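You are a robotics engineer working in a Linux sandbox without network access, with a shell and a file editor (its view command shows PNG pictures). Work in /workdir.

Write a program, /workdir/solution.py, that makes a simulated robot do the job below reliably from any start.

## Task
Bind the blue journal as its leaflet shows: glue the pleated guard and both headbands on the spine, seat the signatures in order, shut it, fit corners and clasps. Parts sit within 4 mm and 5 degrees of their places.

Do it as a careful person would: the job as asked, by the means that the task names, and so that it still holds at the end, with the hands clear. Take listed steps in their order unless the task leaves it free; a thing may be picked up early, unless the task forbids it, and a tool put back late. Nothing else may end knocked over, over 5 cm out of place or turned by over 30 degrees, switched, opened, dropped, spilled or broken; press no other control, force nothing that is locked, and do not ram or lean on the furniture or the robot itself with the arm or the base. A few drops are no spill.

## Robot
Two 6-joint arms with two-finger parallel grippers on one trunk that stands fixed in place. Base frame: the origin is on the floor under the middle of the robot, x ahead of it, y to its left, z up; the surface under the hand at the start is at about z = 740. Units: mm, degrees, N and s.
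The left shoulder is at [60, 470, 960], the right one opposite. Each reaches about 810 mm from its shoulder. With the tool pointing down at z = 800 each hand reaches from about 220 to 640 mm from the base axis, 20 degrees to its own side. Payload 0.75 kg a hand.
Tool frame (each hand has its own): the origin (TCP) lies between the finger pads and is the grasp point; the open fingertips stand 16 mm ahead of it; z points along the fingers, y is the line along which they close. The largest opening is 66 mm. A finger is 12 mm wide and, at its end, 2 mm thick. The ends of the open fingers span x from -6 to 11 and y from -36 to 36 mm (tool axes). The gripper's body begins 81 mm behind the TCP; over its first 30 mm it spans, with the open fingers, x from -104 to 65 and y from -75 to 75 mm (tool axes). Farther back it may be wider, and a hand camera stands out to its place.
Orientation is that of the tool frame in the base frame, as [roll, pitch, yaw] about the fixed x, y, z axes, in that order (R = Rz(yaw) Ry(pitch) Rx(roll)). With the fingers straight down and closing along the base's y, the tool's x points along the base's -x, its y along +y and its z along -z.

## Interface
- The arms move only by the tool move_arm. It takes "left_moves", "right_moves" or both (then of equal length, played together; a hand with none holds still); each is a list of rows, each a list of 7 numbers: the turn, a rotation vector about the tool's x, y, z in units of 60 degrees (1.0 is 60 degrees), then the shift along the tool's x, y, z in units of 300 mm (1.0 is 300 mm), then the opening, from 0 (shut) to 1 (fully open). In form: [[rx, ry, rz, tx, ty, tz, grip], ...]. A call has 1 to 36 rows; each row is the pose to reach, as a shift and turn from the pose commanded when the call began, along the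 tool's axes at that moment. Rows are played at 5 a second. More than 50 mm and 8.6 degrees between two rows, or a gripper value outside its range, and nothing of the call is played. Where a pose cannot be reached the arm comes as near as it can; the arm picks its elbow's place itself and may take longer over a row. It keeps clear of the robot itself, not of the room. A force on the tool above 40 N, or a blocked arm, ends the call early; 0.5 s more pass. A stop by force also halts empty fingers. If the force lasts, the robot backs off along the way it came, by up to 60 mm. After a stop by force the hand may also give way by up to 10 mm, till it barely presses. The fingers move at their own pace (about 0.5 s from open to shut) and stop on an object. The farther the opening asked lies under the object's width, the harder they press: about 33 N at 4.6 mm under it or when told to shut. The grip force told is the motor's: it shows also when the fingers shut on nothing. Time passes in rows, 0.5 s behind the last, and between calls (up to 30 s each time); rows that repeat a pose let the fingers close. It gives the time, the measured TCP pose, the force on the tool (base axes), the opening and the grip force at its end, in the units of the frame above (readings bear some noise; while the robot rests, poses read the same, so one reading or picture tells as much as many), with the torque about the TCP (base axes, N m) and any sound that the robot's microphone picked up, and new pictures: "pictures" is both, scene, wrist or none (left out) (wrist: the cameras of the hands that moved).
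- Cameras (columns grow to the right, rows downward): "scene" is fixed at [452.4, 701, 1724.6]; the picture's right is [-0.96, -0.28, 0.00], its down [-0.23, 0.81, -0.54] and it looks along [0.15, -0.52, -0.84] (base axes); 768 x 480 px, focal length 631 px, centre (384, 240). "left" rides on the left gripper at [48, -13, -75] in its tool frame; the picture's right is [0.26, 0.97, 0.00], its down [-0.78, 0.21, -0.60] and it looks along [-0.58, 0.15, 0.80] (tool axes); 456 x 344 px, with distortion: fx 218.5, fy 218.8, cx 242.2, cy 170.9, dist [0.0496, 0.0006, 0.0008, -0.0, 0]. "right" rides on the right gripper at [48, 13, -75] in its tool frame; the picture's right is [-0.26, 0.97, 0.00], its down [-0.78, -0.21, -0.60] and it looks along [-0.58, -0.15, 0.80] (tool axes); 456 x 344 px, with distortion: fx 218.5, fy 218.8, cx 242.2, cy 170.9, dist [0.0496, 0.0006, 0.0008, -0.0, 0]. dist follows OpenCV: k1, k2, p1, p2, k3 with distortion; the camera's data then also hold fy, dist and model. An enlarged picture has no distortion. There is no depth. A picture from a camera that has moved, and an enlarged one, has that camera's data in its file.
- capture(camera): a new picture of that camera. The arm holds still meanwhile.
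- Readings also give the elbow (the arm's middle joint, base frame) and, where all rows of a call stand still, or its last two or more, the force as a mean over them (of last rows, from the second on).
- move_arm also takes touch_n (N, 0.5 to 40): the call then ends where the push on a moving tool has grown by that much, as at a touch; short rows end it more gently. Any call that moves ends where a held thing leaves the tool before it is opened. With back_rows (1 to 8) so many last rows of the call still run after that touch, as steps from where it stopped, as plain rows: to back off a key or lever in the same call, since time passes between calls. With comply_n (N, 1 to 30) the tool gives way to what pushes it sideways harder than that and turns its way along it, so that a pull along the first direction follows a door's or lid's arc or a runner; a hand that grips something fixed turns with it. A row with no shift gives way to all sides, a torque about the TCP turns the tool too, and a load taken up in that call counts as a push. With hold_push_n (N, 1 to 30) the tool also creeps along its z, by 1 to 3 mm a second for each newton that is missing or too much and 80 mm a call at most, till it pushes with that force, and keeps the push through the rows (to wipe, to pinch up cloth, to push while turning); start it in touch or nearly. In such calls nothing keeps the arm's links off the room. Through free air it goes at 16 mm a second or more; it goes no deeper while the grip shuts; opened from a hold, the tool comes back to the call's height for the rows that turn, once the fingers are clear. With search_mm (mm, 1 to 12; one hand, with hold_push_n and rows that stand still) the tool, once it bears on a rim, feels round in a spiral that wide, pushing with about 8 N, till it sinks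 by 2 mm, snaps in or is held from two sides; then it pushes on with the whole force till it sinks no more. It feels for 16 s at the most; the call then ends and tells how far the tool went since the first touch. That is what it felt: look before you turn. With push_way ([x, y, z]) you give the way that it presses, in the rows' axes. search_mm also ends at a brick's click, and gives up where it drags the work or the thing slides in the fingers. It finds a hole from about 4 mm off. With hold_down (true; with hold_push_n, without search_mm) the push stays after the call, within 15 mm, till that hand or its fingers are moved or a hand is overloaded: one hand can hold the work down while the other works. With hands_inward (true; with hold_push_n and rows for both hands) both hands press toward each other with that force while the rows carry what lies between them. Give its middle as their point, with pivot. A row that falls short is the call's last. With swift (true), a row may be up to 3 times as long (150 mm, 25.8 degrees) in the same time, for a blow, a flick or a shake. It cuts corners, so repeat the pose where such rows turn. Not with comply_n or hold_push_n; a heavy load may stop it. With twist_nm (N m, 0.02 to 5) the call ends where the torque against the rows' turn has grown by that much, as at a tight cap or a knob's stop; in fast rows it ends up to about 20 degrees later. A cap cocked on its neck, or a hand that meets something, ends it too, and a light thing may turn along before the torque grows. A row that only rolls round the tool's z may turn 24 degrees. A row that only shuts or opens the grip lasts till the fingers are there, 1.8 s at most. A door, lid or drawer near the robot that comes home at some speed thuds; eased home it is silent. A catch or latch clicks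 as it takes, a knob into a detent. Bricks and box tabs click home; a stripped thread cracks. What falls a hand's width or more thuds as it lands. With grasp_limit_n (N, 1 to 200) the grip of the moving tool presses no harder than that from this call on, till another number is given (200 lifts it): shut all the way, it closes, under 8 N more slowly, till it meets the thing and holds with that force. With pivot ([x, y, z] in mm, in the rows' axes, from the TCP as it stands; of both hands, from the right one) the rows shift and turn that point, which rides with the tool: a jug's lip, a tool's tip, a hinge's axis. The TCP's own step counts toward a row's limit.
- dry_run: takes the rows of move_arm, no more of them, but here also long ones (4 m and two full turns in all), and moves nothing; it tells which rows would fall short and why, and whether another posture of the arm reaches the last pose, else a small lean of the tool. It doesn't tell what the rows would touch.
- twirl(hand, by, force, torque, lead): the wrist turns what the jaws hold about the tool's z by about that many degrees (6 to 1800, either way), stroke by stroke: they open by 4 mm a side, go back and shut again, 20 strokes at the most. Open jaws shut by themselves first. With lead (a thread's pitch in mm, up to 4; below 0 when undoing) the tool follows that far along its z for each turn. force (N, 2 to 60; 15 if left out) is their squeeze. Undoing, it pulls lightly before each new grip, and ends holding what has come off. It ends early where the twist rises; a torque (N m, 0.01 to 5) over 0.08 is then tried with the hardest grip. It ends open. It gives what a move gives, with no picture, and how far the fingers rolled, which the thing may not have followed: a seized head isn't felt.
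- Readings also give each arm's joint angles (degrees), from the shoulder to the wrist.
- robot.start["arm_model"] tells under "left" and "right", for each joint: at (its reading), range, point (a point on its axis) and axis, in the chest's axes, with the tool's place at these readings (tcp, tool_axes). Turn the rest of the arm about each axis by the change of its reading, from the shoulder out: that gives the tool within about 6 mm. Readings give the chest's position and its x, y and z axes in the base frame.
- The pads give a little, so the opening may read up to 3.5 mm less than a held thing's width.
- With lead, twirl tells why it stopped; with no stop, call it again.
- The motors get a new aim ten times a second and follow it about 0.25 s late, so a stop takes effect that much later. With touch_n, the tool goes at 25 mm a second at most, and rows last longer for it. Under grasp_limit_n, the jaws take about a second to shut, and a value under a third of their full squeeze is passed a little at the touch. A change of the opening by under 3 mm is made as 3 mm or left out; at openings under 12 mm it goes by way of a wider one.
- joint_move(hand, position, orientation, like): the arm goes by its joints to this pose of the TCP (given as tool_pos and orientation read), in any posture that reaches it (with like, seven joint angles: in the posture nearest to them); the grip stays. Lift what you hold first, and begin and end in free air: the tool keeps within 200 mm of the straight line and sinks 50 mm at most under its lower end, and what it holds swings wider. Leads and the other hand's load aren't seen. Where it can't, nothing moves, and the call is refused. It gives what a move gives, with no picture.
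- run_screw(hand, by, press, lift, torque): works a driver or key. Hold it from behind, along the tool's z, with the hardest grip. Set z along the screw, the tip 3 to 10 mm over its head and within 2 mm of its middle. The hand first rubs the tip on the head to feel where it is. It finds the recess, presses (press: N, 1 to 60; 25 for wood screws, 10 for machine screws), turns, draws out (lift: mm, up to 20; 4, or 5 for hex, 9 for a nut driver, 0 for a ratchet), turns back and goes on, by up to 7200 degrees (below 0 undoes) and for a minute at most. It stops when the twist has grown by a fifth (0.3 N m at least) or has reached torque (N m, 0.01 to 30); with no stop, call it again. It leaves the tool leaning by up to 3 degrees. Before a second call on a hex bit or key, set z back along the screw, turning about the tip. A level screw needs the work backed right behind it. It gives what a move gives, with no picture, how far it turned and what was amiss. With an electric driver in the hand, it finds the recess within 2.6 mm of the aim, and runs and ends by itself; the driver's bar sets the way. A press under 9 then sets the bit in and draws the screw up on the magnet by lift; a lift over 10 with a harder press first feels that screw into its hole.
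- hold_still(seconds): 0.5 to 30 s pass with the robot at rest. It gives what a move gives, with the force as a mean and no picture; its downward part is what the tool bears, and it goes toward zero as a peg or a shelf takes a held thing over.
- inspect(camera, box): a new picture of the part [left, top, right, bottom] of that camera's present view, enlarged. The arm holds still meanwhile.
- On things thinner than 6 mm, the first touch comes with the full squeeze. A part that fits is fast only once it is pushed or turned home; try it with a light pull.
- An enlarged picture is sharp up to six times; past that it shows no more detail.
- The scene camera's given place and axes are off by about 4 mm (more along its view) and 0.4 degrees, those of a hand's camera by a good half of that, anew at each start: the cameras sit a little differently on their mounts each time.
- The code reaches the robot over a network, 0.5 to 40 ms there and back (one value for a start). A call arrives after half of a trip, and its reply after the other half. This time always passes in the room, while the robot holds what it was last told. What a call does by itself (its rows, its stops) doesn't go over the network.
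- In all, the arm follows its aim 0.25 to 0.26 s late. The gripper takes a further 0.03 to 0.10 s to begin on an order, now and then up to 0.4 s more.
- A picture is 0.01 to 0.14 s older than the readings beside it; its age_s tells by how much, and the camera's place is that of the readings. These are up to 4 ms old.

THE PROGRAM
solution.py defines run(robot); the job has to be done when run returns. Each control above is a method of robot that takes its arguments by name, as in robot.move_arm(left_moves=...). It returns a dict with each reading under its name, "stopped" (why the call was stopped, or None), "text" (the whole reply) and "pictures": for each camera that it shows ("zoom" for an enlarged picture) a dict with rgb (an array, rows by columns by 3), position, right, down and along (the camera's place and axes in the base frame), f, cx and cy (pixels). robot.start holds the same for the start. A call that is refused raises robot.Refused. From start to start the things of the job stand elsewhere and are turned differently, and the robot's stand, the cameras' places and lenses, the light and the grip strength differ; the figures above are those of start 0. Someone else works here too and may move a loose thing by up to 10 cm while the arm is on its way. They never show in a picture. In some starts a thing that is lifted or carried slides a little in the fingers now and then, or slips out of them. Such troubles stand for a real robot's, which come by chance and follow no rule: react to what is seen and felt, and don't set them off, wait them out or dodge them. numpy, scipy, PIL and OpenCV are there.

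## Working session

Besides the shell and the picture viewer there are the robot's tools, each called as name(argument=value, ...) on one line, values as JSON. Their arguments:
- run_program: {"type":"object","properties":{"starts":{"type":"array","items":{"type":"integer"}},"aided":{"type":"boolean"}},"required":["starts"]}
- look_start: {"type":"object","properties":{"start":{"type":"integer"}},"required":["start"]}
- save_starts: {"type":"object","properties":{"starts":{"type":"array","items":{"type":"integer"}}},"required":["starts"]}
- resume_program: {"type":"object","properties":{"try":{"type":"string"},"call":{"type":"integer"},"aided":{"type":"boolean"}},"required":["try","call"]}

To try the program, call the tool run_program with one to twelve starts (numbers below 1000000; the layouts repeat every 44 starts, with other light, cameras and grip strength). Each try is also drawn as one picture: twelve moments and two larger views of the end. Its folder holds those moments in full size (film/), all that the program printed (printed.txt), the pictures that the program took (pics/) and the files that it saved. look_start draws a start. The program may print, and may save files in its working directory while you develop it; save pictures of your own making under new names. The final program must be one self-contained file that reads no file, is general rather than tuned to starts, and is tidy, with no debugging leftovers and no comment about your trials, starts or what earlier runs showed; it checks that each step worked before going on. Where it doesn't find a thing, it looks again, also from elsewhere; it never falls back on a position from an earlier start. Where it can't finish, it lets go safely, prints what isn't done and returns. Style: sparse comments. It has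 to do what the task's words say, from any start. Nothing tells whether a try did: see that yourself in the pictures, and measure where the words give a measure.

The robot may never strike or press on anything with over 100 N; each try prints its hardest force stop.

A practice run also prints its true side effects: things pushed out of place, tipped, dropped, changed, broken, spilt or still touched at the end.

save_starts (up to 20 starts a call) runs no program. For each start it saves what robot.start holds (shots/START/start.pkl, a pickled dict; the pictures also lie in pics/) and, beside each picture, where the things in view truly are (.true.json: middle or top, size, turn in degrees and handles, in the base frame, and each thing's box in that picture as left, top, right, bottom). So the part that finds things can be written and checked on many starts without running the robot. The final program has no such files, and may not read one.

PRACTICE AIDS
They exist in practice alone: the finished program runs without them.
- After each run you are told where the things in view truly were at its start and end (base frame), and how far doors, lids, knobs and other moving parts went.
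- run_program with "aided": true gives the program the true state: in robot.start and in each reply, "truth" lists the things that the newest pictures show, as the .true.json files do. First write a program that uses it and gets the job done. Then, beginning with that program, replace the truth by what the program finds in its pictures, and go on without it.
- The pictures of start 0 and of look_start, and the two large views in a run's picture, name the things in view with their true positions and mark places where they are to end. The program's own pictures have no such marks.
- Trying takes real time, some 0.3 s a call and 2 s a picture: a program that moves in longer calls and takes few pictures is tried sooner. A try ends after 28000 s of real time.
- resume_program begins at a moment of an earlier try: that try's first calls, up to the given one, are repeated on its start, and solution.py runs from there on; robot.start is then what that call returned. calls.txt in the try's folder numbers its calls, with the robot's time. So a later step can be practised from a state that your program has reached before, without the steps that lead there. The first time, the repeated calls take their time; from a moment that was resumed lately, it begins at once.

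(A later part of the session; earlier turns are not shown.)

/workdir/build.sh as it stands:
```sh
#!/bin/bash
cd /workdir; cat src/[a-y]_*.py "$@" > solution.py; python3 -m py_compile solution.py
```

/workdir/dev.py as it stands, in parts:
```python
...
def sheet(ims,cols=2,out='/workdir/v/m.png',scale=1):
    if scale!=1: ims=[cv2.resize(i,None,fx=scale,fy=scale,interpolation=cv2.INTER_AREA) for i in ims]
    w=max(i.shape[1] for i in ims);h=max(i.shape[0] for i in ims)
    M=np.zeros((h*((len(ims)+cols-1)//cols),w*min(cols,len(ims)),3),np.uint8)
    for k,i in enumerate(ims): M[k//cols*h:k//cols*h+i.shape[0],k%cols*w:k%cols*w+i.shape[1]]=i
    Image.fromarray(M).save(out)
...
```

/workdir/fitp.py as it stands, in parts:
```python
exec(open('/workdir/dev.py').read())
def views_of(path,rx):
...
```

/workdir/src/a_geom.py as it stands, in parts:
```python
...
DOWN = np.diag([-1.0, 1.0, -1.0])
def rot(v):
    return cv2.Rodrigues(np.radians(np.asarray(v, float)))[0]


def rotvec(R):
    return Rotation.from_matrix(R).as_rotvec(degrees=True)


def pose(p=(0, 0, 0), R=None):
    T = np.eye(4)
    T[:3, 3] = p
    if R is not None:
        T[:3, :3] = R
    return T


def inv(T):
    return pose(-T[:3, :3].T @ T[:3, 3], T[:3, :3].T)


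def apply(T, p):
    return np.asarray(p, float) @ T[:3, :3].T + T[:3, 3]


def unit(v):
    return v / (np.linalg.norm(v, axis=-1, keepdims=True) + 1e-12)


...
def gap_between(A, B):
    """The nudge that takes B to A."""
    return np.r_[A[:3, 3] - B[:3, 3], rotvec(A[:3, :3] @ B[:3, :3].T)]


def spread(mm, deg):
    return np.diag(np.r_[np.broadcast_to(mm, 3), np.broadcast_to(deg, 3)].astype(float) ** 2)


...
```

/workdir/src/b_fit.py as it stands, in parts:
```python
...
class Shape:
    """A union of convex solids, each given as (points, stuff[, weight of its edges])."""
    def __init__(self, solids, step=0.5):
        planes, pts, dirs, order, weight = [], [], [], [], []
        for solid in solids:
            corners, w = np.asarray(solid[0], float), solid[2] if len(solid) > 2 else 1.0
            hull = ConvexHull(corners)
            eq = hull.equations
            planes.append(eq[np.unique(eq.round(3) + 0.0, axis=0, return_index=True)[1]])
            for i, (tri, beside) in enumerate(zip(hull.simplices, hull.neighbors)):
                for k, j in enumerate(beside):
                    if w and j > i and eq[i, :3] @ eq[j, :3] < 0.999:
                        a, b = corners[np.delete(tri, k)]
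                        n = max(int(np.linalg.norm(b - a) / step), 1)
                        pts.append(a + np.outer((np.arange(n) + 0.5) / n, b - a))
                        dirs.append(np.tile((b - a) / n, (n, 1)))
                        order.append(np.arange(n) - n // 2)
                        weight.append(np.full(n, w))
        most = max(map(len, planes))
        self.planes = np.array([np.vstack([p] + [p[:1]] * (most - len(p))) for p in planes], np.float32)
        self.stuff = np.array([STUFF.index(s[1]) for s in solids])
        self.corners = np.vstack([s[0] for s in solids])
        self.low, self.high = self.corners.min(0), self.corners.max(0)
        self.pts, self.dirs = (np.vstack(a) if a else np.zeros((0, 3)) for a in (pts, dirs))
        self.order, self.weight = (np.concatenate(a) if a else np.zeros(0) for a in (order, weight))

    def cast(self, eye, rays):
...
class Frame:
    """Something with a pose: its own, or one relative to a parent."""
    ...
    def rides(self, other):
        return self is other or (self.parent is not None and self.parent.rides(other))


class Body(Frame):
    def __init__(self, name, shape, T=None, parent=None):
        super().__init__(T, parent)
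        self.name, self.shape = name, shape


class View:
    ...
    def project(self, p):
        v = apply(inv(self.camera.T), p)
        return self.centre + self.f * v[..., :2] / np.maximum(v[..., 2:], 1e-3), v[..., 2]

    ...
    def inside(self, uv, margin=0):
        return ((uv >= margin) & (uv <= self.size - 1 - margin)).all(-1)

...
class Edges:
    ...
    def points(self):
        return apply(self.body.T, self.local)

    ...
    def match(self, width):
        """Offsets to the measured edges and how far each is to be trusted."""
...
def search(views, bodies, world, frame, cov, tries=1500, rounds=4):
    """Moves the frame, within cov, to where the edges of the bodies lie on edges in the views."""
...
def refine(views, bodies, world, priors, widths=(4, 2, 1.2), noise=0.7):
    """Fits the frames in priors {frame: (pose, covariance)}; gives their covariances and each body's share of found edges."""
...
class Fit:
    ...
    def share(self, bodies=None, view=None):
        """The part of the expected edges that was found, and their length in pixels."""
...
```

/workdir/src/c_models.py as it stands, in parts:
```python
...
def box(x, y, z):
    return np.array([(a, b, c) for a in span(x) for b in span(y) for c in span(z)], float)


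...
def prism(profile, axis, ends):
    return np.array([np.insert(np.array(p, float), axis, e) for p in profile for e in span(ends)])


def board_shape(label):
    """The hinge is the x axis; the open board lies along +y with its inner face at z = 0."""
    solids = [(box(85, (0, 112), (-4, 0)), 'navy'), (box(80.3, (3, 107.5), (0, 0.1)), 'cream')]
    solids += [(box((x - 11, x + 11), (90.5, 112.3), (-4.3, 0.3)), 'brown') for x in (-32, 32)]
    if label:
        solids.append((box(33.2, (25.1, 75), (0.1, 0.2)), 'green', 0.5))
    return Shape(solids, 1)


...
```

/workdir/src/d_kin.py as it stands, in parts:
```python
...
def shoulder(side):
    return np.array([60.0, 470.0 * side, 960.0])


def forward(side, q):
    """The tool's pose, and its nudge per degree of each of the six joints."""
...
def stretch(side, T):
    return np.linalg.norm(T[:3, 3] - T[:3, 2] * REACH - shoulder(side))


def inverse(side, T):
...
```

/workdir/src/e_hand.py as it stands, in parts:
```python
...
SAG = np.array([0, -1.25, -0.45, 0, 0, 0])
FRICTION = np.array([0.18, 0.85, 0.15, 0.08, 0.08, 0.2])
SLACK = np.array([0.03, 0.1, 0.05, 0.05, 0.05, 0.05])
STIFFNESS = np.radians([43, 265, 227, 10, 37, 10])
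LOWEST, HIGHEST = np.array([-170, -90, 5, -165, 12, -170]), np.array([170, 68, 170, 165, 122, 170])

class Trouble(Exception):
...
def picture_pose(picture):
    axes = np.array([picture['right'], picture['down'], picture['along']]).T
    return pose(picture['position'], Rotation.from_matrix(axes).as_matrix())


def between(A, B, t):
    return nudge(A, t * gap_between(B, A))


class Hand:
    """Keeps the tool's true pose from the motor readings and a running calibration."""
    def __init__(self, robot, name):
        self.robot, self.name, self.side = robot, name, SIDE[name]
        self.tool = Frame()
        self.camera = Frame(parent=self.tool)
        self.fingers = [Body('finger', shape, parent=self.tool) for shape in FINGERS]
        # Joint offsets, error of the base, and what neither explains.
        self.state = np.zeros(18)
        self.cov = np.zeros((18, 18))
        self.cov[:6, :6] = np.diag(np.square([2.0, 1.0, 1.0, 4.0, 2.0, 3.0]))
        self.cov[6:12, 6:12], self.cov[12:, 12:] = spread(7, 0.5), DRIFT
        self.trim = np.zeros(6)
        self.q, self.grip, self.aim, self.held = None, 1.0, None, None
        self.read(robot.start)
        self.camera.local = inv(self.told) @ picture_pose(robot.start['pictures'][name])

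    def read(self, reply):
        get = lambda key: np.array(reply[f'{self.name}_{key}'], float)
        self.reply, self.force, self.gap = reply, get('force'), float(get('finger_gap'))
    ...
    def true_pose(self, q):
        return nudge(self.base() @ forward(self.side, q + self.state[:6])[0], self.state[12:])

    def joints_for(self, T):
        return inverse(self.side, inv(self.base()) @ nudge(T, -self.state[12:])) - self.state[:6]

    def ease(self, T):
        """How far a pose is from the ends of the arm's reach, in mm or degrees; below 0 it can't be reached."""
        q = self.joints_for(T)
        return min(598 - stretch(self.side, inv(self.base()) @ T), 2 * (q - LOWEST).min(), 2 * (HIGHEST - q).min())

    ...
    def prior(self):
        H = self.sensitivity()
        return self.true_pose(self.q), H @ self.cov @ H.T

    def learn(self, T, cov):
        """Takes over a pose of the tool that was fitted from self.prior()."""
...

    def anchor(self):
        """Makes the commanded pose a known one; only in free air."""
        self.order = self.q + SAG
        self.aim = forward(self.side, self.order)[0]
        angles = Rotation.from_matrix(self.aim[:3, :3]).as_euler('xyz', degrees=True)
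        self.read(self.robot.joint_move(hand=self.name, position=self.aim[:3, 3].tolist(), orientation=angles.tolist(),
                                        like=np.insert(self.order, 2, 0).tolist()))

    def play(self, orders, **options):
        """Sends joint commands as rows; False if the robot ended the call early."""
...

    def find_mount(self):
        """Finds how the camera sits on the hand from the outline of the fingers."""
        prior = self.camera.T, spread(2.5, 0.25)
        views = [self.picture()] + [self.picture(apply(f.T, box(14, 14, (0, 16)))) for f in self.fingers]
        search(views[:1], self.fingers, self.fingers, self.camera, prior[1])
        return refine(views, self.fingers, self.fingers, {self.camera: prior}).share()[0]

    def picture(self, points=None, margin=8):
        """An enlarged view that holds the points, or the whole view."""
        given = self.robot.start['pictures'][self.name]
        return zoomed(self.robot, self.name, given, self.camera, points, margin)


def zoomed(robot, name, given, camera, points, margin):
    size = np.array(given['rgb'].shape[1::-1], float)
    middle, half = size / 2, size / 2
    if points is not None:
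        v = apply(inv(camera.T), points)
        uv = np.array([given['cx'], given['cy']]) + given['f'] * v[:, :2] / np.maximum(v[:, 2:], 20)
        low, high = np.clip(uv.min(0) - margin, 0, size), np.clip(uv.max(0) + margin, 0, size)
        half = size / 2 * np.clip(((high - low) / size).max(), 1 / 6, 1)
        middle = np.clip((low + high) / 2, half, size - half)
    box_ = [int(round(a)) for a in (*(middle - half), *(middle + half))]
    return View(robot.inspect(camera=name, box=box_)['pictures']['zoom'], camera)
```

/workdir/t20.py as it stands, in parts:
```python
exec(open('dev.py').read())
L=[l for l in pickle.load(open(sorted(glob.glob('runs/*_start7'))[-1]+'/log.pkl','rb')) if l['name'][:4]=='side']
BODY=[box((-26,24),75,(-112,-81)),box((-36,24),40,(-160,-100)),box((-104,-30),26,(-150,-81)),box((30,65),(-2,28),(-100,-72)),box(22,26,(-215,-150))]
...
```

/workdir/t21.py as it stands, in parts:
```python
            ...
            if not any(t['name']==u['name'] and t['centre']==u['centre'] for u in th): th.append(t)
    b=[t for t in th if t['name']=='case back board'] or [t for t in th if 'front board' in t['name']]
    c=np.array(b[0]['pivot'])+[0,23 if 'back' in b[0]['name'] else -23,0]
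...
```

View /workdir/v/m.png

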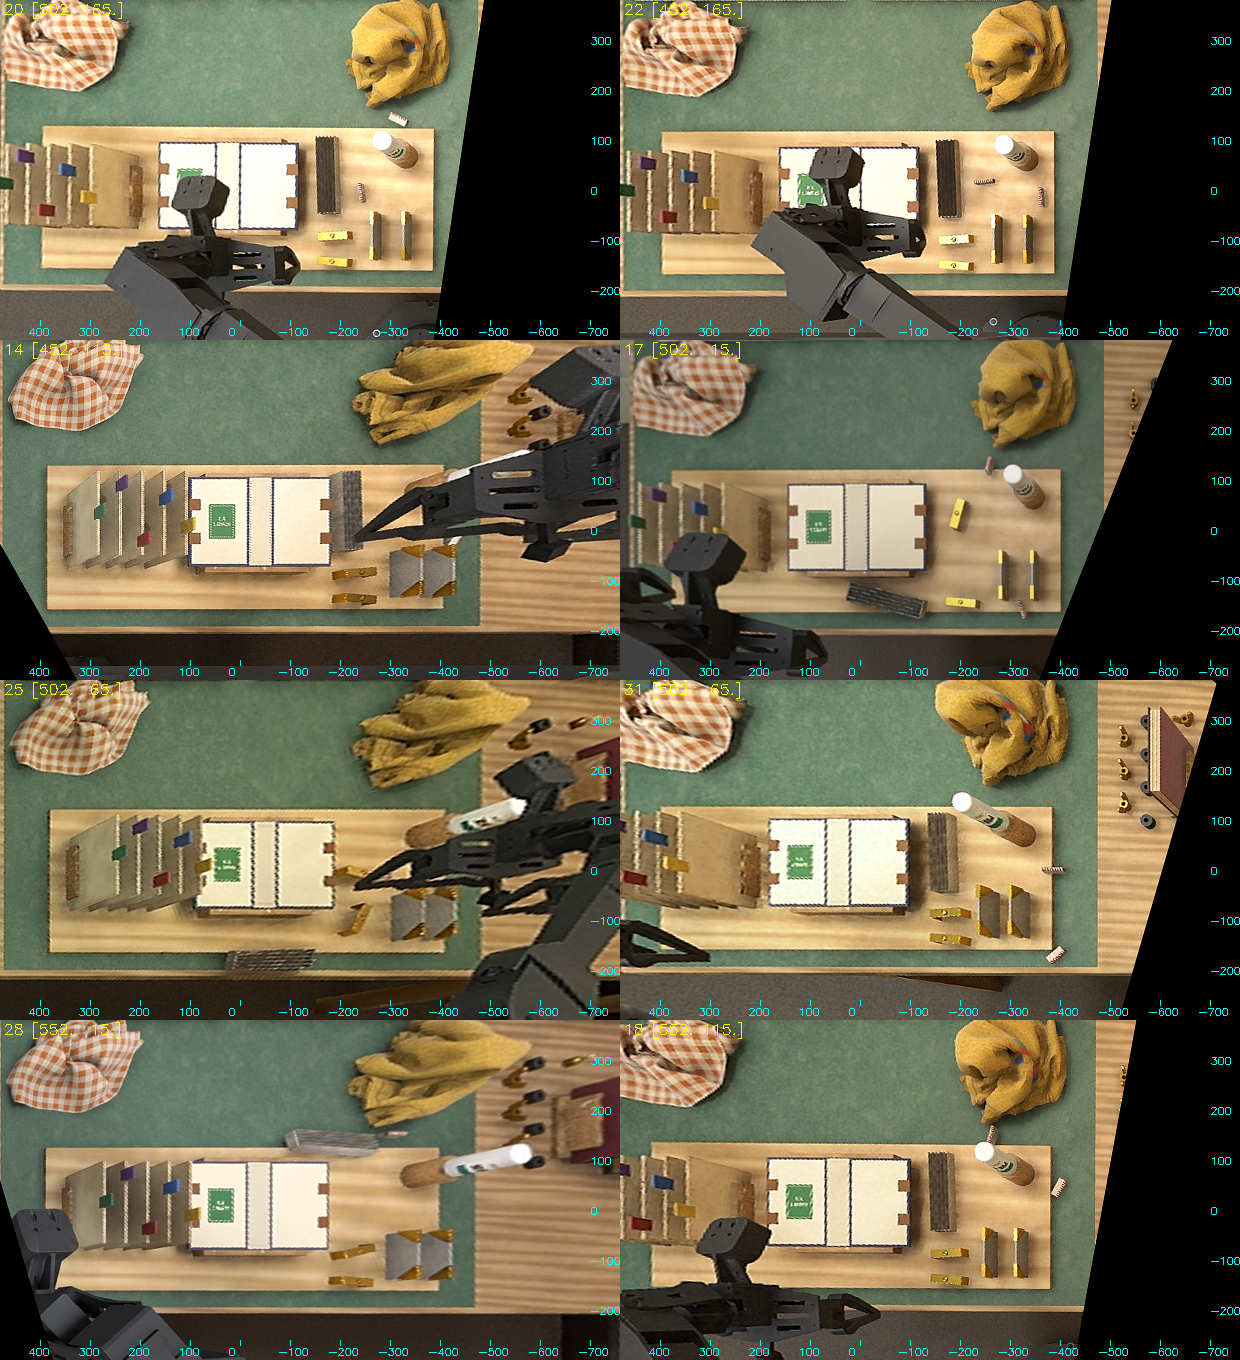

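```bash
cd /workdir
python3 - <<'E'
import re
p='src/c_models.py';s=open(p).read()
s=s[:s.index('def board_shape')]+'''def drum(radii, heights, centre=(0, 0)):
    turn = np.arange(20) * np.pi / 10
    return np.array([(centre[0] + r * np.cos(a), centre[1] + r * np.sin(a), z)
                     for r, z in zip(np.broadcast_to(radii, len(heights)), heights) for a in turn])


def cover_shape(label):
    """The hinge is the x axis; the open cover lies along +y with its inner face at z = 0."""
    solids = [(box(85, (0, 112), (-4, 0)), 'navy'), (box(80.3, (3, 107.5), (0, 0.1)), 'cream')]
    solids += [(box((x - 11, x + 11), (90.5, 112.3), (-4.3, 0.3)), 'brown') for x in (-32, 32)]
    if label:
        solids.append((box(33.2, (25.1, 75), (0.1, 0.2)), 'green', 0.5))
    return Shape(solids, 1)


def signature_shape(colour):
    tab = TAB[colour]
    return Shape([(prism([(-1, 0), (1, 0), (1.85, 3), (1.85, 90), (-1.85, 90), (-1.85, 3)], 0, 73), 'paper'),
                  (box((tab - 10, tab + 10), 2.4, (81, 105)), colour, 2)])


# The binding board's origin is the top of the spine where the case lies in the middle of its block.
LEVEL, DECK, MAT = 774.0, -26.0, -34.0
RACK, STANDS, HOLDER = (198, 236, 274, 312, 350), (-285, -345), (65, -335)
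ORDER = ('red', 'yellow', 'green', 'blue', 'purple')
TAB = {colour: 24 * (k - 2) for k, colour in enumerate(ORDER)}
PITCH = 7.2

TABLE = Shape([(box((-400, 600), 900, (MAT - 30, MAT)), 'mat', 0)])
BOARD = Shape([(box((-162, 122), 390, (-32, DECK)), 'wood', 0.5), (box(95, 100, (DECK, -4)), 'block', 0.5),
               (drum(24, (DECK, 20), HOLDER), 'cork', 0.5)]
              + [(box((-60, 40), (y + 3 * w, y + 9 * w), (DECK, -4.5)), 'cork', 0.3) for y in RACK for w in (1, -1)]
              + [(box((-140, -50), (y - 2, y + 2), (DECK, 14)), 'steel') for y in STANDS], 1)
SPINE = Shape([(box(85, 23, (-4, 0)), 'navy'), (box(83.4, 21.1, (0, 0.1)), 'lining')], 1)
FRONT, BACK = cover_shape(True), cover_shape(False)
SIGNATURES = {colour: signature_shape(colour) for colour in ORDER}
GUARD = Shape([(box(75.5, 18.7, (0, 2)), 'grey')] + [(box((73.7 * w, 75.5 * w), 18.7, (0, 15)), 'grey') for w in (1, -1)]
              + [(prism([(y - 0.7, 0), (y + 0.7, 0), (y + 0.7, 15.2), (y, 19.2), (y - 0.7, 15.2)], 0, 75.5), 'grey')
                 for y in PITCH * (np.arange(6) - 2.5)])
BAND = Shape([(box(4, 18, (0, 12)), 'cloth'),
              (prism([(4 * np.cos(a), 12 + 4 * np.sin(a)) for a in np.radians(np.arange(0, 181, 30))], 1, 18), 'stripe')])
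CLASP = Shape([(box(7.9, 28.9, (0, 1.4)), 'brass'), (drum((4.5, 4.5, 2.7), (1.4, 2.4, 4.4)), 'brass', 0)]
              + [(prism(np.array(leg) * [w, 1], 0, 7.9), 'brass') for w in (1, -1)
                 for leg in ([(28.9, 0), (27.5, 0), (27.5, -14.9), (28.9, -14.9)],
                             [(28.9, -14.9), (27.5, -14.9), (29.1, -19.3), (29.9, -19.3)])])
CORNER = Shape([(box((-24, 1.6), 3.42, (0, 1.2)), 'brass'), (box((0, 1.6), 3.42, (-24, 0)), 'brass')]
               + [(np.array([(x, w * (y - t), z) for t in (0, 1) for x, y, z in
                             ((0, 3.42, 0), (-24, 3.42, 0), (-22, 3.6, -4), (-2, 4.5, -24), (-0.5, 4.5, -24))]), 'brass')
                  for w in (1, -1)])
BOTTLE = Shape([(drum(17, (37.1, 105)), 'white'), (drum((2, 6), (0, 37.1)), 'white', 0)])

BLADE = np.array([(8.7, -0.1, 16), (-1, -0.1, 16), (8.7, 2.15, 16), (-1, 2.15, 16), (18, 4.5, -30), (18, 22.3, -30),
                  (-26.6, 7.05, -55), (-26.6, 22, -55)])
HEEL = np.array([(x, y, z) for x, z in ((16, -30), (27.5, -46), (27.5, -53), (20, -59), (20, -81), (-24, -81), (-24, -52))
                 for y in (1.6 - z / 10, 26)])
FINGERS = [Shape([(BLADE * [1, way, 1], 'black'), (HEEL * [1, way, 1], 'black', 0)]) for way in (1, -1)]
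PALM = Shape([(box(*size), 'black', 0) for size in (
    ((-26, 24), 75, (-105, -81)), ((-36, 24), 30, (-160, -100)), ((-104, -30), 26, (-140, -88)),
    ((24, 65), 24, (-100, -72)), (26, 30, (-230, -150)))])
'''
open(p,'w').write(s)

p='src/b_fit.py';s=open(p).read()
s=s.replace('''        planes, pts, dirs, order, weight = [], [], [], [], []
''','''        planes, pts, dirs, order, weight, probes = [], [], [], [], [], []
''')
s=s.replace('''                    if w and j > i and eq[i, :3] @ eq[j, :3] < 0.999:
                        a, b = corners[np.delete(tri, k)]
                        n = max(int(np.linalg.norm(b - a) / step), 1)
''','''                    if j > i and eq[i, :3] @ eq[j, :3] < 0.999:
                        a, b = corners[np.delete(tri, k)]
                        length = np.linalg.norm(b - a)
                        probes.append(np.linspace(a, b, int(length / 2.5) + 2))
                        n = max(int(length / step), 1) if w else 0
''').replace("(np.arange(n) + 0.5) / n, b - a","(np.arange(n) + 0.5) / max(n, 1), b - a").replace("np.tile((b - a) / n, (n, 1))","np.tile((b - a) / max(n, 1), (n, 1))")
s=s.replace('''        self.pts, self.dirs = (np.vstack(a) if a else np.zeros((0, 3)) for a in (pts, dirs))
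        self.order, self.weight = (np.concatenate(a) if a else np.zeros(0) for a in (order, weight))
''','''        self.boxes = np.array([(np.min(s[0], 0), np.max(s[0], 0)) for s in solids])
        self.pts, self.dirs, self.order, self.weight, self.probes = map(np.concatenate, (pts, dirs, order, weight, probes))
        self.middle, self.radius = (self.low + self.high) / 2, np.linalg.norm(self.high - self.low) / 2

    def distance(self, p, most):
        """How near the nearest of the points comes, up to most; below 0 it is inside."""
        p = p[((p > self.low - most) & (p < self.high + most)).all(1)]
        for planes, (low, high) in zip(self.planes, self.boxes) if len(p) else ():
            outside = np.maximum(low - p, p - high)
            near = outside.max(1) < most
            if near.any():
                d = (p[near] @ planes[:, :3].T + planes[:, 3]).max(1)
                most = min(most, np.where(d > 0, np.maximum(d, np.linalg.norm(outside[near].clip(0), axis=1)), d).min())
        return most
''')
s=s.replace('''        self.name, self.shape = name, shape

''','''        self.name, self.shape, self.cov = name, shape, None

    @property
    def corners(self):
        return apply(self.T, self.shape.corners)

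    @property
    def middle(self):
        return apply(self.T, self.shape.middle)


def clearance(these, those, most=25.0):
    """The least distance between two lists of (shape, pose), up to most."""
    for a, A in these:
        back = inv(A)
        for b, B in those:
            D = back @ B
            centre = apply(D, b.middle)
            if np.linalg.norm(np.maximum(a.low - centre, centre - a.high).clip(0)) < b.radius + most:
                most = b.distance(apply(inv(D), a.probes), most)
                most = a.distance(apply(D, b.probes), most) if b is not TABLE else most
            if most < -1:
                return most
    return most

''')
open(p,'w').write(s)
E
cat > t23.py <<'E'
exec(open('dev.py').read())
for n in 'TABLE BOARD GUARD BAND CLASP CORNER PALM BOTTLE FRONT'.split(): print(n,len(eval(n).probes),len(eval(n).pts))
print(len(FINGERS[0].probes))
W=[(BOARD,pose()),(TABLE,pose()),(SPINE,pose()),(FRONT,pose([0,23,0])),(BACK,pose([0,-23,0],rot(180*Z))),(GUARD,pose())]+[(SIGNATURES[c],pose([-10,y,-26])) for c,y in zip(ORDER,RACK)]
T=pose([80,0,22],rot(-20*Y)@DOWN);G=[(PALM,T),(FINGERS[0],T@pose(18*Y)),(FINGERS[1],T@pose(-18*Y))]
t=time.time()
for i in range(20): c=clearance(G,W)
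print(c,(time.time()-t)/20)
# rack grasp reach for left hand
for c in((552,115),(452,165),(452,-30),(392,0),(470,25)):
  for L in(20,30,45):
    T=pose([c[0]-52,c[1]+350,770],rot(-L*Y)@DOWN);print(c,L,inverse('left',T).round(),clearance([(PALM,T),(FINGERS[0],T@pose(14*Y)),(FINGERS[1],T@pose(-14*Y))],[(s,pose([*c,774])@P) for s,P in W]).round(1))
E
python3 t23.py
```

```text
TABLE 4552 0
BOARD 5724 13280
GUARD 2676 12372
BAND 254 1032
CLASP 600 1420
CORNER 320 1192
PALM 1528 0
BOTTLE 1140 3100
FRONT 1308 3044
413
-0.3157902366236627 0.0029973387718200684Traceback (most recent call last):
  File "/workdir/t23.py", line 12, in <module>
    T=pose([c[0]-52,c[1]+350,770],rot(-L*Y)@DOWN);print(c,L,inverse('left',T).round(),clearance([(PALM,T),(FINGERS[0],T@pose(14*Y)),(FINGERS[1],T@pose(-14*Y))],[(s,pose([*c,774])@P) for s,P in W]).round(1))
                                                            ~~~~~~~^^^^^^^^^^
  File "/workdir/src/d_kin.py", line 33, in inverse
    d = T[:3, 3] - T[:3, 2] * REACH - shoulder(side)
                                      ~~~~~~~~^^^^^^
  File "/workdir/src/d_kin.py", line 10, in shoulder
    return np.array([60.0, 470.0 * side, 960.0])
                           ~~~~~~^~~~~~
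TypeError: can't multiply sequence by non-int of type 'float'
```

```bash
cd /workdir && sed -i "s/inverse('left'/inverse(1/; s/\]).round(1))/]))/" t23.py && python3 t23.py | tail -15
```

```text
(552, 115) 20 [  1.  28. 116.  -1.  17.   2.] -3.8500000000000014
(552, 115) 30 [  1.  27. 123. -38.   1.  39.] -3.8500000000000014
(552, 115) 45 [   1.   29.  131. -178.   25.  179.] -3.8500000000000014
(452, 165) 20 [ -9.  17. 137.  29.   7. -38.] -3.8500000000000014
(452, 165) 30 [ -11.   18.  144.  154.   12. -164.] -3.8500000000000014
(452, 165) 45 [ -13.   24.  151.  166.   40. -178.] -3.8500000000000014
(452, -30) 20 [ 29.  21. 130. -39.  15.  66.] -3.8500000000000014
(452, -30) 30 [  32.   21.  135. -100.   16.  128.] -3.8500000000000014
(452, -30) 45 [  37.   26.  142. -133.   36.  167.] -3.8500000000000014
(392, 0) 20 [ 30.  14. 144. -66.  11.  94.] -3.8500000000000014
(392, 0) 30 [  34.   16.  149. -123.   19.  154.] -3.8500000000000014
(392, 0) 45 [  41.   24.  155. -138.   44.  178.] -3.8500000000000014
(470, 25) 20 [ 18.  20. 131. -32.  11.  49.] -3.8500000000000014
(470, 25) 30 [  20.   20.  137. -121.   12.  139.] -3.8500000000000014
(470, 25) 45 [  24.   25.  144. -151.   35.  173.] -3.8500000000000014
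```

```bash
cd /workdir && python3 - <<'E'
p='src/e_hand.py';s=open(p).read()
a=s.index('    def anchor(self):');b=s.index('    def find_mount(self):')
s=s[:a]+'''    def solids(self, T, gap):
        """The gripper at that pose and opening, for clearance()."""
        return [(shape, T @ pose(way * gap / 2 * Y)) for shape, way in zip(FINGERS, (1, -1))] + [(PALM, T)]

    def anchor(self):
        """Makes the commanded pose a known one; only in free air."""
        self.order, self.trim, self.adrift = self.q + SAG, np.zeros(6), False
        self.aim = forward(self.side, self.order)[0]
        angles = Rotation.from_matrix(self.aim[:3, :3]).as_euler('xyz', degrees=True)
        self.read(self.robot.joint_move(hand=self.name, position=self.aim[:3, 3].tolist(), orientation=angles.tolist(),
                                        like=np.insert(self.order, 2, 0).tolist()))

    def orders(self, path, trim=None):
        """Commands for a path of joint angles, which lead each joint by what its friction holds back."""
        last, orders = self.goal, []
        self.trim = self.trim if trim is None else trim
        for q in path:
            going = np.abs(q - last) > SLACK
            self.lead = np.where(going, np.sign(q - last) * FRICTION, self.lead)
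            last = np.where(going, q, last)
            orders.append(q + SAG + self.lead + self.trim)
        self.goal = path[-1]
        return orders

    def arc(self, A, B, speed=30):
        """Joint angles from A to B, by the joints."""
        a, b = self.joints_for(A), self.joints_for(B)
        n = int(max(np.linalg.norm(B[:3, 3] - A[:3, 3]) / speed, np.abs(b - a).max() / 6)) + 2
        t = np.linspace(0, 1, n + 1)[1:]
        return list(a + np.outer(0.5 * t + 0.5 * t * t * (3 - 2 * t), b - a))

    def straight(self, A, B, speed):
        """Joint angles from A to B, on a straight line."""
        d = gap_between(B, A)
        n = int(max(np.linalg.norm(d[:3]) / speed, np.linalg.norm(d[3:]) / 5)) + 1
        return [self.joints_for(between(A, B, (k + 1) / n)) for k in range(n)]

    @property
    def meant(self):
        """Where the last motion was meant to end."""
        return self.true_pose(self.goal)

    def follow(self, path, trim=None, **options):
        return play({self: self.orders(path, trim)}, **options)

    def line(self, T, speed=12, **options):
        return self.follow(self.straight(self.meant, T, speed), **options)

    def shift(self, d, speed=12, **options):
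        return self.line(pose(d) @ self.meant, speed, **options)

    def settle(self, T, run, tolerance=0.5, tries=3):
        """Comes to T along the vector run; where it misses, it goes back and allows for the miss."""
        start, trim = pose(-run) @ T, self.habit
        for k in range(tries):
            self.follow(self.straight(self.meant, pose(-0.3 * run) @ start, 12), trim)
            if not self.follow(self.straight(self.meant, start, 6) + self.straight(start, T, 5)):
                return None
            miss = gap_between(T, self.tool.T)
            trim = trim + np.clip(self.goal - self.q, -1.5, 1.5) * (1 if k == 0 else 0.7)
            if np.linalg.norm(np.r_[miss[:3] - 0.7 * unit(run) * (miss[:3] @ unit(run)), 0.4 * miss[3:]]) < tolerance:
                break
        self.habit = (self.habit + trim) / 2
        return miss

    def yield_up(self):
        """Takes the command back to where the arm stands, so that it no longer presses."""
        self.lead = np.zeros(6)
        self.goal = self.q
        return self.follow([self.q] * 2)

    def jaws(self, gap, **options):
        self.grip = float(np.clip(gap / 66, 0, 1))
        return play({self: [self.order] * (6 if options else 3)}, **options)

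'''+s[b:]
s=s.replace('''        self.trim = np.zeros(6)
        self.q, self.grip, self.aim, self.held = None, 1.0, None, None
        self.read(robot.start)
''','''        self.lead, self.trim, self.habit = np.zeros((3, 6))
        self.q, self.grip, self.held, self.adrift = None, 1.0, None, True
        self.read(robot.start)
        self.goal = self.q
        self.anchor()
''').replace("        self.read(robot.start)\n        self.goal = self.q\n        self.anchor()\n        self.camera.local = inv(self.told) @ picture_pose(robot.start['pictures'][name])\n","        self.read(robot.start)\n        self.camera.local = inv(self.told) @ picture_pose(robot.start['pictures'][name])\n        self.anchor()\n")
s=s.replace("        self.order, self.trim, self.adrift = self.q + SAG, np.zeros(6), False\n","        self.order, self.goal, self.adrift = self.q + SAG, self.q, False\n        self.lead, self.trim = np.zeros((2, 6))\n")
s=s.replace('''        self.fingers = [Body('finger', shape, parent=self.tool) for shape in FINGERS]
''','''        self.fingers = [Body('finger', shape, parent=self.tool) for shape in FINGERS]
        self.palm = Body('palm', PALM, parent=self.tool)
''')
s=s.replace('''def zoomed(''','''def play(orders, **options):
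    """Sends joint commands {hand: list}, all of one length, as rows; False if the robot ended the call early."""
    hands = list(orders)
    poses, last = [], np.array([h.order for h in hands])
    for step in np.stack(list(orders.values()), 1):
        d = np.array([gap_between(forward(h.side, a)[0], forward(h.side, b)[0]) for h, a, b in zip(hands, step, last)])
        n = int(max(np.linalg.norm(d[:, :3], axis=1).max() / 42, np.linalg.norm(d[:, 3:], axis=1).max() / 7.5,
                    np.abs(step - last).max() / 9)) + 1
        poses += [[forward(h.side, q)[0] for h, q in zip(hands, last + (step - last) * (k + 1) / n)] for k in range(n)]
        last = step
    for part in np.array_split(np.array(poses), (len(poses) + 21) // 22):
        rows = {h.name + '_moves': [[*(rotvec(D[:3, :3]) / 60).tolist(), *(D[:3, 3] / 300).tolist(), h.grip]
                                    for D in inv(h.aim) @ part[:, k]] for k, h in enumerate(hands)}
        reply = hands[0].robot.move_arm(**rows, **options)
        cut = bool(reply['stopped']) or 'out of reach' in reply['text']
        for k, h in enumerate(hands):
            h.read(reply)
            h.aim, h.order = part[-1, k], last[k]
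            if cut:
                h.goal, h.order, h.adrift = h.q, h.q + SAG + h.lead + h.trim, True
                h.aim = forward(h.side, h.order)[0]
        if cut:
            return False
    return True


def zoomed(''')
s=s.replace("LOWEST, HIGHEST = np.array([-170, -90, 5, -165, 12, -170])","LOWEST, HIGHEST = np.array([-170, -90, 5, -165, 16, -170])")
open(p,'w').write(s)
E
cat > src/f_bench.py <<'E'


# ---------------------------------------------------------------- the bench: what is where, and how to get there

FLAT = spread((1, 1, 0.02), (0.01, 0.01, 1))
STEADY = spread(0.25, 0.25)
CEILING = 885.0


def lean(angle, yaw=0):
    """The tool's axes when its fingers lean away from the robot."""
    return rot(yaw * Z) @ rot(-angle * Y) @ DOWN


def placed(bodies):
    return [(b.shape, b.T) for b in bodies]


class Bench:
    def __init__(self, robot):
        self.robot = robot
        self.left, self.right = self.hands = Hand(robot, 'left'), Hand(robot, 'right')
        self.scene = Frame(picture_pose(robot.start['pictures']['scene']))
        self.table = Body('table', TABLE, pose([500, 0, LEVEL]))
        self.board = Body('binding board', BOARD, pose([500, 90, LEVEL]))
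        self.spine = Body('case', SPINE, parent=self.board)
        self.spine.cov = 0.1 * FLAT
        self.covers = [Body('front board', FRONT, parent=self.spine), Body('back board', BACK, parent=self.spine)]
        for cover, yaw in zip(self.covers, (0, 180)):
            cover.local = pose(R=rot(yaw * Z)) @ pose(23 * Y)
        self.parts = []

    def add(self, name, shape, local, cov):
        part = Body(name, shape, self.board.T @ local, self.board)
        part.cov = cov
        self.parts.append(part)
        return part

    def things(self, but=()):
        """All that stands on the table."""
        return [b for b in [self.table, self.board, self.spine] + self.covers + self.parts
                if b not in but and not any(b.rides(h.tool) for h in self.hands)]

    def everything(self):
        return self.things() + [b for h in self.hands for b in h.fingers + [h.palm, h.held] if b]

    def other(self, hand):
        return self.left if hand is self.right else self.right

    # -- seeing

    def scene_view(self, points=None):
        return zoomed(self.robot, 'scene', self.robot.start['pictures']['scene'], self.scene, points, 4)

    def marks(self):
        """The things whose places are known well enough to find a camera by them."""
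        return [b for b in self.things([self.table]) if b.cov is None or np.trace(b.cov[:3, :3]) < 3]

    def locate(self, hand):
        """Finds the hand from its whole view; gives the view, or None if the bench doesn't look as expected."""
        view, world, marks = hand.picture(), self.everything(), self.marks()
        T, cov = hand.prior()
        best = None
        for k in range(3):
            hand.tool.T = T
            if k or np.trace(cov[:3, :3]) > 9:
                search([view], marks, world, hand.tool, cov * (1 + k), tries=3000)
                search([view], marks, world, hand.tool, spread(2, 0.7))
            fit = refine([view], marks, world, {hand.tool: (T, cov)})
            if best is None or fit.share()[0] > best[0]:
                best = fit.share()[0], hand.tool.T
            if best[0] > 0.62:
                break
        hand.tool.T = best[1] if best[0] > 0.45 else T
        self.note('locate', view, hand, share=best[0], d=gap_between(best[1], T))
        return view if best[0] > 0.45 else None

    def look(self, hands, things=(), spots=None):
        """Fits the hands and the things to new pictures of the spots (lists of points; else the things themselves)."""
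        views, priors = [], {}
        for hand in hands:
            priors[hand.tool] = hand.prior()
            whole = self.locate(hand)
            if whole is None:
                return None
            views += [whole] + [hand.picture(p) for p in spots or [b.corners for b in things]]
        world = self.everything()
        for thing in things:
            priors[thing] = thing.T, thing.cov + STEADY * (np.diag(thing.cov) > 0.01)
            if np.trace(thing.cov[:3, :3]) > 6:
                search(views, [b for b in world if b.rides(thing)], world, thing, thing.cov)
        seen = self.marks() + [b for b in things if b not in self.marks()]
        fit = refine(views, seen, world, priors, widths=(5, 3, 1.8))
        for hand in hands:
            hand.learn(hand.tool.T, fit.cov[hand.tool])
        for thing in things:
            thing.cov = fit.cov[thing]
        for v in views:
            self.note('look', v, fit=fit, things=things, priors=priors, last=v is views[-1])
        return fit

    def note(self, *a, **k):
        pass

    # -- moving

    def room(self, hand, T, gap=None, but=(), most=25.0):
        """How far the gripper at T, and what it holds, is from everything else."""
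        mine = hand.solids(T, hand.gap if gap is None else gap)
        if hand.held and hand.held not in but:
            mine.append((hand.held.shape, T @ hand.held.local))
        other = self.other(hand)
        return clearance(mine, placed(self.things(but) + other.fingers + [other.palm]), most)

    def bottom(self, hand, T):
        solids = hand.solids(T, 66) + ([(hand.held.shape, T @ hand.held.local)] if hand.held else [])
        return min(apply(P, shape.corners)[:, 2].min() for shape, P in solids)

    def raised(self, hand, T, height):
        """T lifted till nothing of the hand is under that height, and drawn in as far as the reach asks for."""
        T = pose(max(height - self.bottom(hand, T), 0) * Z) @ T
        inward = unit((shoulder(hand.side) - T[:3, 3]) * [1, 1, 0])
        while stretch(hand.side, T) > 585:
            T = pose(5 * inward) @ T
        return T

    def travel(self, hand, T):
        """To T through free air: directly where there is room, else over the top."""
        if hand.adrift:
            hand.anchor()
        start = hand.meant
        need = min(20, self.room(hand, start) - 3, self.room(hand, T) - 3)
        top = max(b.corners[:, 2].max() for b in self.things()) + 25
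        for height in (None, top - 80, top - 40, top):
            if height is None:
                path = hand.arc(start, T)
            else:
                A, B = self.raised(hand, start, height), self.raised(hand, T, height)
                path = hand.straight(start, A, 25) + hand.arc(A, B) + hand.straight(B, T, 20)
            dense = [q for a, b in zip([hand.goal] + path, path) for q in ((a + b) / 2, b)]
            if all(self.room(hand, hand.true_pose(q), most=need + 1) > need for q in dense):
                break
        if not hand.follow(path + path[-1:], np.zeros(6)):
            raise Trouble(f'the {hand.name} arm was stopped on its way')

    def park(self, hand):
        self.travel(hand, pose([330, 330 * hand.side, 1000], lean(0, -20 * hand.side)))

    def viewpoint(self, hand, target, distance, leans=range(10, 70, 8), yaw=None):
        """A pose from which the hand's camera sees the target clear of the fingers."""
        toward = target - shoulder(hand.side)
        yaw = np.degrees(np.arctan2(toward[1], toward[0])) if yaw is None else yaw
        sight = hand.camera.local[:3, :3] @ unit(np.array([0, -0.25, 1]))
        for more in range(0, 200, 20):
            for angle in list(leans) + [0, -10, -20]:
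                R = lean(angle, yaw)
                T = pose(target - R @ (hand.camera.local[:3, 3] + sight * (distance + more)), R)
                if hand.ease(T) > 8 and self.room(hand, T) > 24:
                    return T
        raise Trouble('there is no place to look from')
E
cat > dbg.py <<'E'


import pickle, time
np.set_printoptions(precision=2,suppress=True,linewidth=190)
LOG=[];TAG=['']
def jpg(rgb): return cv2.imencode('.jpg',rgb,[1,92])[1]
def overlay(v,edges):
    im=cv2.resize(v.rgb,None,fx=2,fy=2,interpolation=cv2.INTER_CUBIC) if v.size[0]<600 else v.rgb.copy();S=im.shape[1]/v.size[0]
    for e in edges:
        if e.view is v:
            for (a,b),w in zip(v.project(e.points())[0],e.match(1.0)[1]): cv2.circle(im,(int(((a+.5)*S-.5)*16),int(((b+.5)*S-.5)*16)),20,(0,255,0) if w>.5 else (255,0,255),-1,cv2.LINE_AA,4)
    return im
def keep(name,v,hand=None,edges=None,**k):
    LOG.append(dict(name=f'{len(LOG)}:{TAG[0]}:{name}',pic=dict(rgb=v.rgb,f=v.f,cx=v.centre[0]+.5,cy=v.centre[1]+.5),cam=v.camera.T.copy(),tool=hand and hand.tool.T.copy(),gap=hand and hand.gap,hand=hand and hand.name,shown=jpg(overlay(v,edges)) if edges else None,**k))
def dump(): pickle.dump(LOG,open('log.pkl','wb'))
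def f6(d): return '['+' '.join(f'{a:.1f}' for a in d)+']'
def _note(self,kind,v,hand=None,**k):
    if kind=='locate':
        if k['share']<.62 or np.abs(k['d'][:3]).max()>3: print('  loc',len(LOG),hand.name,round(k['share'],2),f6(k['d']))
        if k['share']<=.45: keep('lost',v,hand)
    if kind=='look':
        h=[h for h in self.hands if h.camera is v.camera]
        keep(kind,v,h[0] if h else None,k['fit'].edges,world=[(b.name,b.T.copy()) for b in self.everything()])
        if k['last']: print(f'  look{len(LOG)-1}',TAG[0],round(k['fit'].share()[0],2),*[f"| {f.name} {k['fit'].share([f])[0]:.2f} {f6(gap_between(f.T,T if f.parent is None or not any(f.rides(h.tool) for h in self.hands) else T))}" if isinstance(f,Body) else '| tool '+f6(gap_between(f.T,T)) for f,(T,c) in k['priors'].items()])
Bench.note=_note
def alltruth(robot):
    out=[]
    for c in('scene','left','right'):
        for t in robot.capture(camera=c)['truth']:
            if not any(t['name']==u['name'] and np.abs(np.subtract(t['centre'],u['centre'])).max()<2 for u in out): out.append(t)
    return out
def truth(b,name='',cam='scene'):
    for t in b.robot.capture(camera=cam)['truth']:
        if name in t['name']: print('  T',t['name'],t['centre'],t.get('yaw'),t.get('tilt'),t.get('now',''))
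def snap(b,name,p,r=60,h=None):
    P=np.array(p)+box(r,r,r/2);v=h.picture(P) if h else b.scene_view(P);keep(name,v,h);return v
def setup(robot):
    """aided start"""
    b=Bench(robot)
    for h in b.hands: h.find_mount()
    for h in b.hands: b.park(h)
    T=alltruth(robot);t=[t for t in T if 'back board' in t['name']][0]
    c=np.array(t['pivot'])+[0,23,0];b.board.T=pose(c);b.home=b.board.T.copy();small=spread([.7,.7,.3],[.7,.7,.7])
    b.sig={k:b.add(k,SIGNATURES[k],pose([-10,y,DECK]),spread([.5,.5,.05],[1,.05,.3])) for k,y in zip(ORDER,(274,198,350,236,312))}
    b.corners=[b.add('corner',CORNER,pose([x,y,14],rot(a*Z)),small) for y in STANDS for x,a in((-140,180),(-50,0))]
    b.bottle=b.add('bottle',BOTTLE,pose([*HOLDER,DECK+12.3]),spread([.7,.7,.3],[1,1,.01]));b.bands=[];b.clasps=[]
    for t in T:
        for key,shape,z in(('guard',GUARD,0),('headband',BAND,0),('clasp',CLASP,19.3)):
            if key in t['name']:
                p=b.add(key,shape,pose([*(np.array(t['centre'])-c)[:2],DECK+z],rot((t['yaw']+90)*Z)),spread([.7,.7,.05],[.05,.05,1]))
                if key=='guard': b.guard=p
                else: (b.bands if key=='headband' else b.clasps).append(p)
    for h in b.hands:
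        t=c+[0,h.side*50,0];y=np.degrees(np.arctan2(*(t-shoulder(h.side))[1::-1]))
        for yaw,dist in((y*.5,300),(y,220)):
            b.travel(h,b.viewpoint(h,t,dist,yaw=yaw));b.look([h])
        b.park(h)
    return b
E
cat > show.py <<'E'
import sys,pickle,glob,re
exec(open('/workdir/dev.py').read())
d=sys.argv[1] if '/' in sys.argv[1] else sorted(glob.glob(f'/workdir/runs/*_start{sys.argv[1]}'))[-1]
raw=sys.argv[2].startswith('!')
L=[l for l in pickle.load(open(d+'/log.pkl','rb')) if re.search(sys.argv[2].lstrip('!'),l['name'])]
a=sys.argv[4].split(':') if len(sys.argv)>4 else ['','']
L=L[slice(*[int(x) if x else None for x in a])];cols=int(sys.argv[3]) if len(sys.argv)>3 else 3
ims=[];w=min(1400//cols,760)
for l in L:
    im=l['pic']['rgb'] if raw or l.get('shown') is None else cv2.imdecode(l['shown'],1);im=cv2.resize(im,(w,int(w*im.shape[0]/im.shape[1])),interpolation=cv2.INTER_AREA);cv2.putText(im,l['name'],(3,14),0,.5,(0,0,0),3);cv2.putText(im,l['name'],(3,14),0,.5,(255,255,0),1);ims.append(im)
sheet(ims,cols);print(d,len(ims))
E
cat > e.py <<'E'
PINCH=np.array([3.85,0,11.])
def hold(p,R): return pose(np.array(p)-R@PINCH,R)
def run(robot):
  try:
    b=setup(robot);l,r=b.hands
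    TAG[0]='grab'
    G={r:hold([-95,-345,5],lean(0)),l:hold([-42,350,-8],rot(-4*X)@lean(0))};W={r:4,l:18}
    for h in b.hands:
        T=b.board.T@G[h];gap=W[h]+(16 if h is r else 7)
        print(h.name,'ease',h.ease(T),'room',b.room(h,T,gap),h.joints_for(T))
        h.jaws(gap);b.travel(h,pose((40 if h is r else 100)*Z)@T);b.look([h])
        print(' settle',h.settle(pose(14*Z)@T,-15*Z),h.habit);b.look([h],spots=[T[:3,3]+box(20,20,20)])
        print(' settle',h.settle(pose(14*Z)@T,-15*Z),h.habit)
        h.line(T,4);h.jaws(0);print(' gap',h.gap,h.squeeze,h.force,f6(gap_between(h.tool.T,T)))
    TAG[0]='drag';D=pose(np.array([452,-30,LEVEL])-b.board.p);start={h:h.tool.T for h in b.hands};M={h:h.meant for h in b.hands}
    for k in range(1,7):
        ok=play({h:h.orders([h.joints_for(pose(D[:3,3]*(k-1+(j+1)/6)/6)@M[h]) for j in range(6)]) for h in b.hands})
        print(k,ok,*[f6(gap_between(h.tool.T,start[h]))+f6(h.force) for h in b.hands])
    truth(b,'board');snap(b,'dragged',b.board.p,400)
    for h in b.hands: h.yield_up()
    print('yield',*[f6(gap_between(h.tool.T,start[h]))+f6(h.force) for h in b.hands])
    for h in b.hands:
        h.jaws(W[h]+7);print(h.name,f6(gap_between(h.tool.T,start[h])));h.shift(100*Z)
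    for h in b.hands: b.park(h)
    truth(b)
  finally: dump()
E
./build.sh dbg.py e.py
```

```text
(no output)
```

run_program(starts=[7,11], aided=true)

```text
start 7: the program crashed; ended at 7 s after 13 calls; force stops 0; side effects: none; picture: runs/014_start7/film.png
truly, at the start (base frame, mm): pleated guard middle [527.0, -120.0, 757.0], turned -88.0 degrees; striped headband middle [575.0, -311.0, 756.0], turned 160.0 degrees; striped headband middle [530.0, -205.0, 756.0], turned -174.0 degrees; red tabbed signature middle [492.0, 339.0, 800.0], turned -90.0 degrees; yellow tabbed signature middle [492.0, 263.0, 800.0], turned -90.0 degrees; green tabbed signature middle [492.0, 415.0, 800.0], turned -90.0 degrees; blue tabbed signature middle [492.0, 301.0, 800.0], turned -90.0 degrees; purple tabbed signature middle [492.0, 377.0, 800.0], turned -90.0 degrees; brass corner middle [442.0, -220.0, 776.0], turned -90.0 degrees; brass corner middle [373.0, -220.0, 776.0], turned 90.0 degrees; brass corner middle [442.0, -280.0, 776.0], turned -90.0 degrees; brass corner middle [373.0, -280.0, 776.0], turned 90.0 degrees; brass clasp middle [407.0, -135.0, 760.0], turned -86.0 degrees; brass clasp middle [357.0, -135.0, 760.0], turned -95.0 degrees; case front board middle [502.0, 144.0, 772.0], turned to -0.0 degrees (shut 90.0, open 0.0); blue journal case middle [502.0, 65.0, 772.0], turned -90.0 degrees
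truly, at the end (base frame, mm): pleated guard middle [527.0, -120.0, 757.0], turned -88.0 degrees; striped headband middle [575.0, -311.0, 756.0], turned 160.0 degrees; striped headband middle [530.0, -205.0, 756.0], turned -174.0 degrees; red tabbed signature middle [492.0, 339.0, 800.0], turned -90.0 degrees; yellow tabbed signature middle [492.0, 263.0, 800.0], turned -90.0 degrees; green tabbed signature middle [492.0, 415.0, 800.0], turned -90.0 degrees; blue tabbed signature middle [492.0, 301.0, 800.0], turned -90.0 degrees; purple tabbed signature middle [492.0, 377.0, 800.0], turned -90.0 degrees; brass corner middle [442.0, -220.0, 776.0], turned -90.0 degrees; brass corner middle [373.0, -220.0, 776.0], turned 90.0 degrees; brass corner middle [442.0, -280.0, 776.0], turned -90.0 degrees; brass corner middle [373.0, -280.0, 776.0], turned 90.0 degrees; brass clasp middle [407.0, -135.0, 760.0], turned -86.0 degrees; brass clasp middle [357.0, -135.0, 760.0], turned -95.0 degrees; nozzle glue bottle middle [567.0, -270.0, 813.0], turned -90.0 degrees; case front board middle [502.0, 144.0, 772.0], turned to -0.0 degrees (shut 90.0, open 0.0)
truly, parts that move: case front board turns from 90 (shut) to 0 (open) degrees: -0 at the start, -0 to -0 on the way, -0 at the end; case back board turns from 90 (shut) to 0 (open) degrees: -0 at the start, -0 to -0 on the way, -0 at the end
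Traceback (most recent call last):
  File "solution.py", line 999, in run
    b=setup(robot);l,r=b.hands
  File "solution.py", line 978, in setup
    T=alltruth(robot);t=[t for t in T if 'back board' in t['name']][0]
                        ~~~~~~~~~~~~~~~~~~~~~~~~~~~~~~~~~~~~~~~~~~~^^^
IndexError: list index out of range

start 11: the program crashed; ended at 7 s after 13 calls; force stops 0; side effects: none; picture: runs/014_start11/film.png
truly, at the start (base frame, mm): pleated guard middle [577.0, -70.0, 757.0], turned -88.0 degrees; striped headband middle [693.0, -196.0, 744.0], turned 122.0 degrees; striped headband middle [564.0, -214.0, 756.0], turned 137.0 degrees; red tabbed signature middle [542.0, 389.0, 800.0], turned -90.0 degrees; yellow tabbed signature middle [542.0, 313.0, 800.0], turned -90.0 degrees; green tabbed signature middle [542.0, 465.0, 800.0], turned -90.0 degrees; blue tabbed signature middle [542.0, 351.0, 800.0], turned -90.0 degrees; purple tabbed signature middle [542.0, 427.0, 800.0], turned -90.0 degrees; brass corner middle [492.0, -170.0, 776.0], turned -90.0 degrees; brass corner middle [423.0, -170.0, 776.0], turned 90.0 degrees; brass corner middle [492.0, -230.0, 776.0], turned -90.0 degrees; brass corner middle [423.0, -230.0, 776.0], turned 90.0 degrees; brass clasp middle [457.0, -85.0, 760.0], turned -86.0 degrees; brass clasp middle [407.0, -85.0, 760.0], turned -95.0 degrees; case front board middle [552.0, 194.0, 772.0], turned to -0.0 degrees (shut 90.0, open 0.0); case back board middle [552.0, 36.0, 772.0], turned to -0.0 degrees (shut 90.0, open 0.0)
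truly, at the end (base frame, mm): pleated guard middle [577.0, -70.0, 757.0], turned -88.0 degrees; striped headband middle [693.0, -196.0, 744.0], turned 122.0 degrees; striped headband middle [564.0, -214.0, 756.0], turned 137.0 degrees; red tabbed signature middle [542.0, 389.0, 800.0], turned -90.0 degrees; yellow tabbed signature middle [542.0, 313.0, 800.0], turned -90.0 degrees; green tabbed signature middle [542.0, 465.0, 800.0], turned -90.0 degrees; blue tabbed signature middle [542.0, 351.0, 800.0], turned -90.0 degrees; purple tabbed signature middle [542.0, 427.0, 800.0], turned -90.0 degrees; brass corner middle [492.0, -170.0, 776.0], turned -90.0 degrees; brass corner middle [423.0, -170.0, 776.0], turned 90.0 degrees; brass corner middle [492.0, -230.0, 776.0], turned -90.0 degrees; brass corner middle [423.0, -230.0, 776.0], turned 90.0 degrees; brass clasp middle [457.0, -85.0, 760.0], turned -86.0 degrees; brass clasp middle [407.0, -85.0, 760.0], turned -95.0 degrees; case front board middle [552.0, 194.0, 772.0], turned to -0.0 degrees (shut 90.0, open 0.0); nozzle glue bottle middle [617.0, -220.0, 813.0], turned -90.0 degrees
truly, parts that move: case front board turns from 90 (shut) to 0 (open) degrees: -0 at the start, -0 to -0 on the way, -0 at the end; case back board turns from 90 (shut) to 0 (open) degrees: -0 at the start, -0 to -0 on the way, -0 at the end
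Traceback (most recent call last):
  File "solution.py", line 999, in run
    b=setup(robot);l,r=b.hands
  File "solution.py", line 978, in setup
    T=alltruth(robot);t=[t for t in T if 'back board' in t['name']][0]
                        ~~~~~~~~~~~~~~~~~~~~~~~~~~~~~~~~~~~~~~~~~~~^^^
IndexError: list index out of range
```

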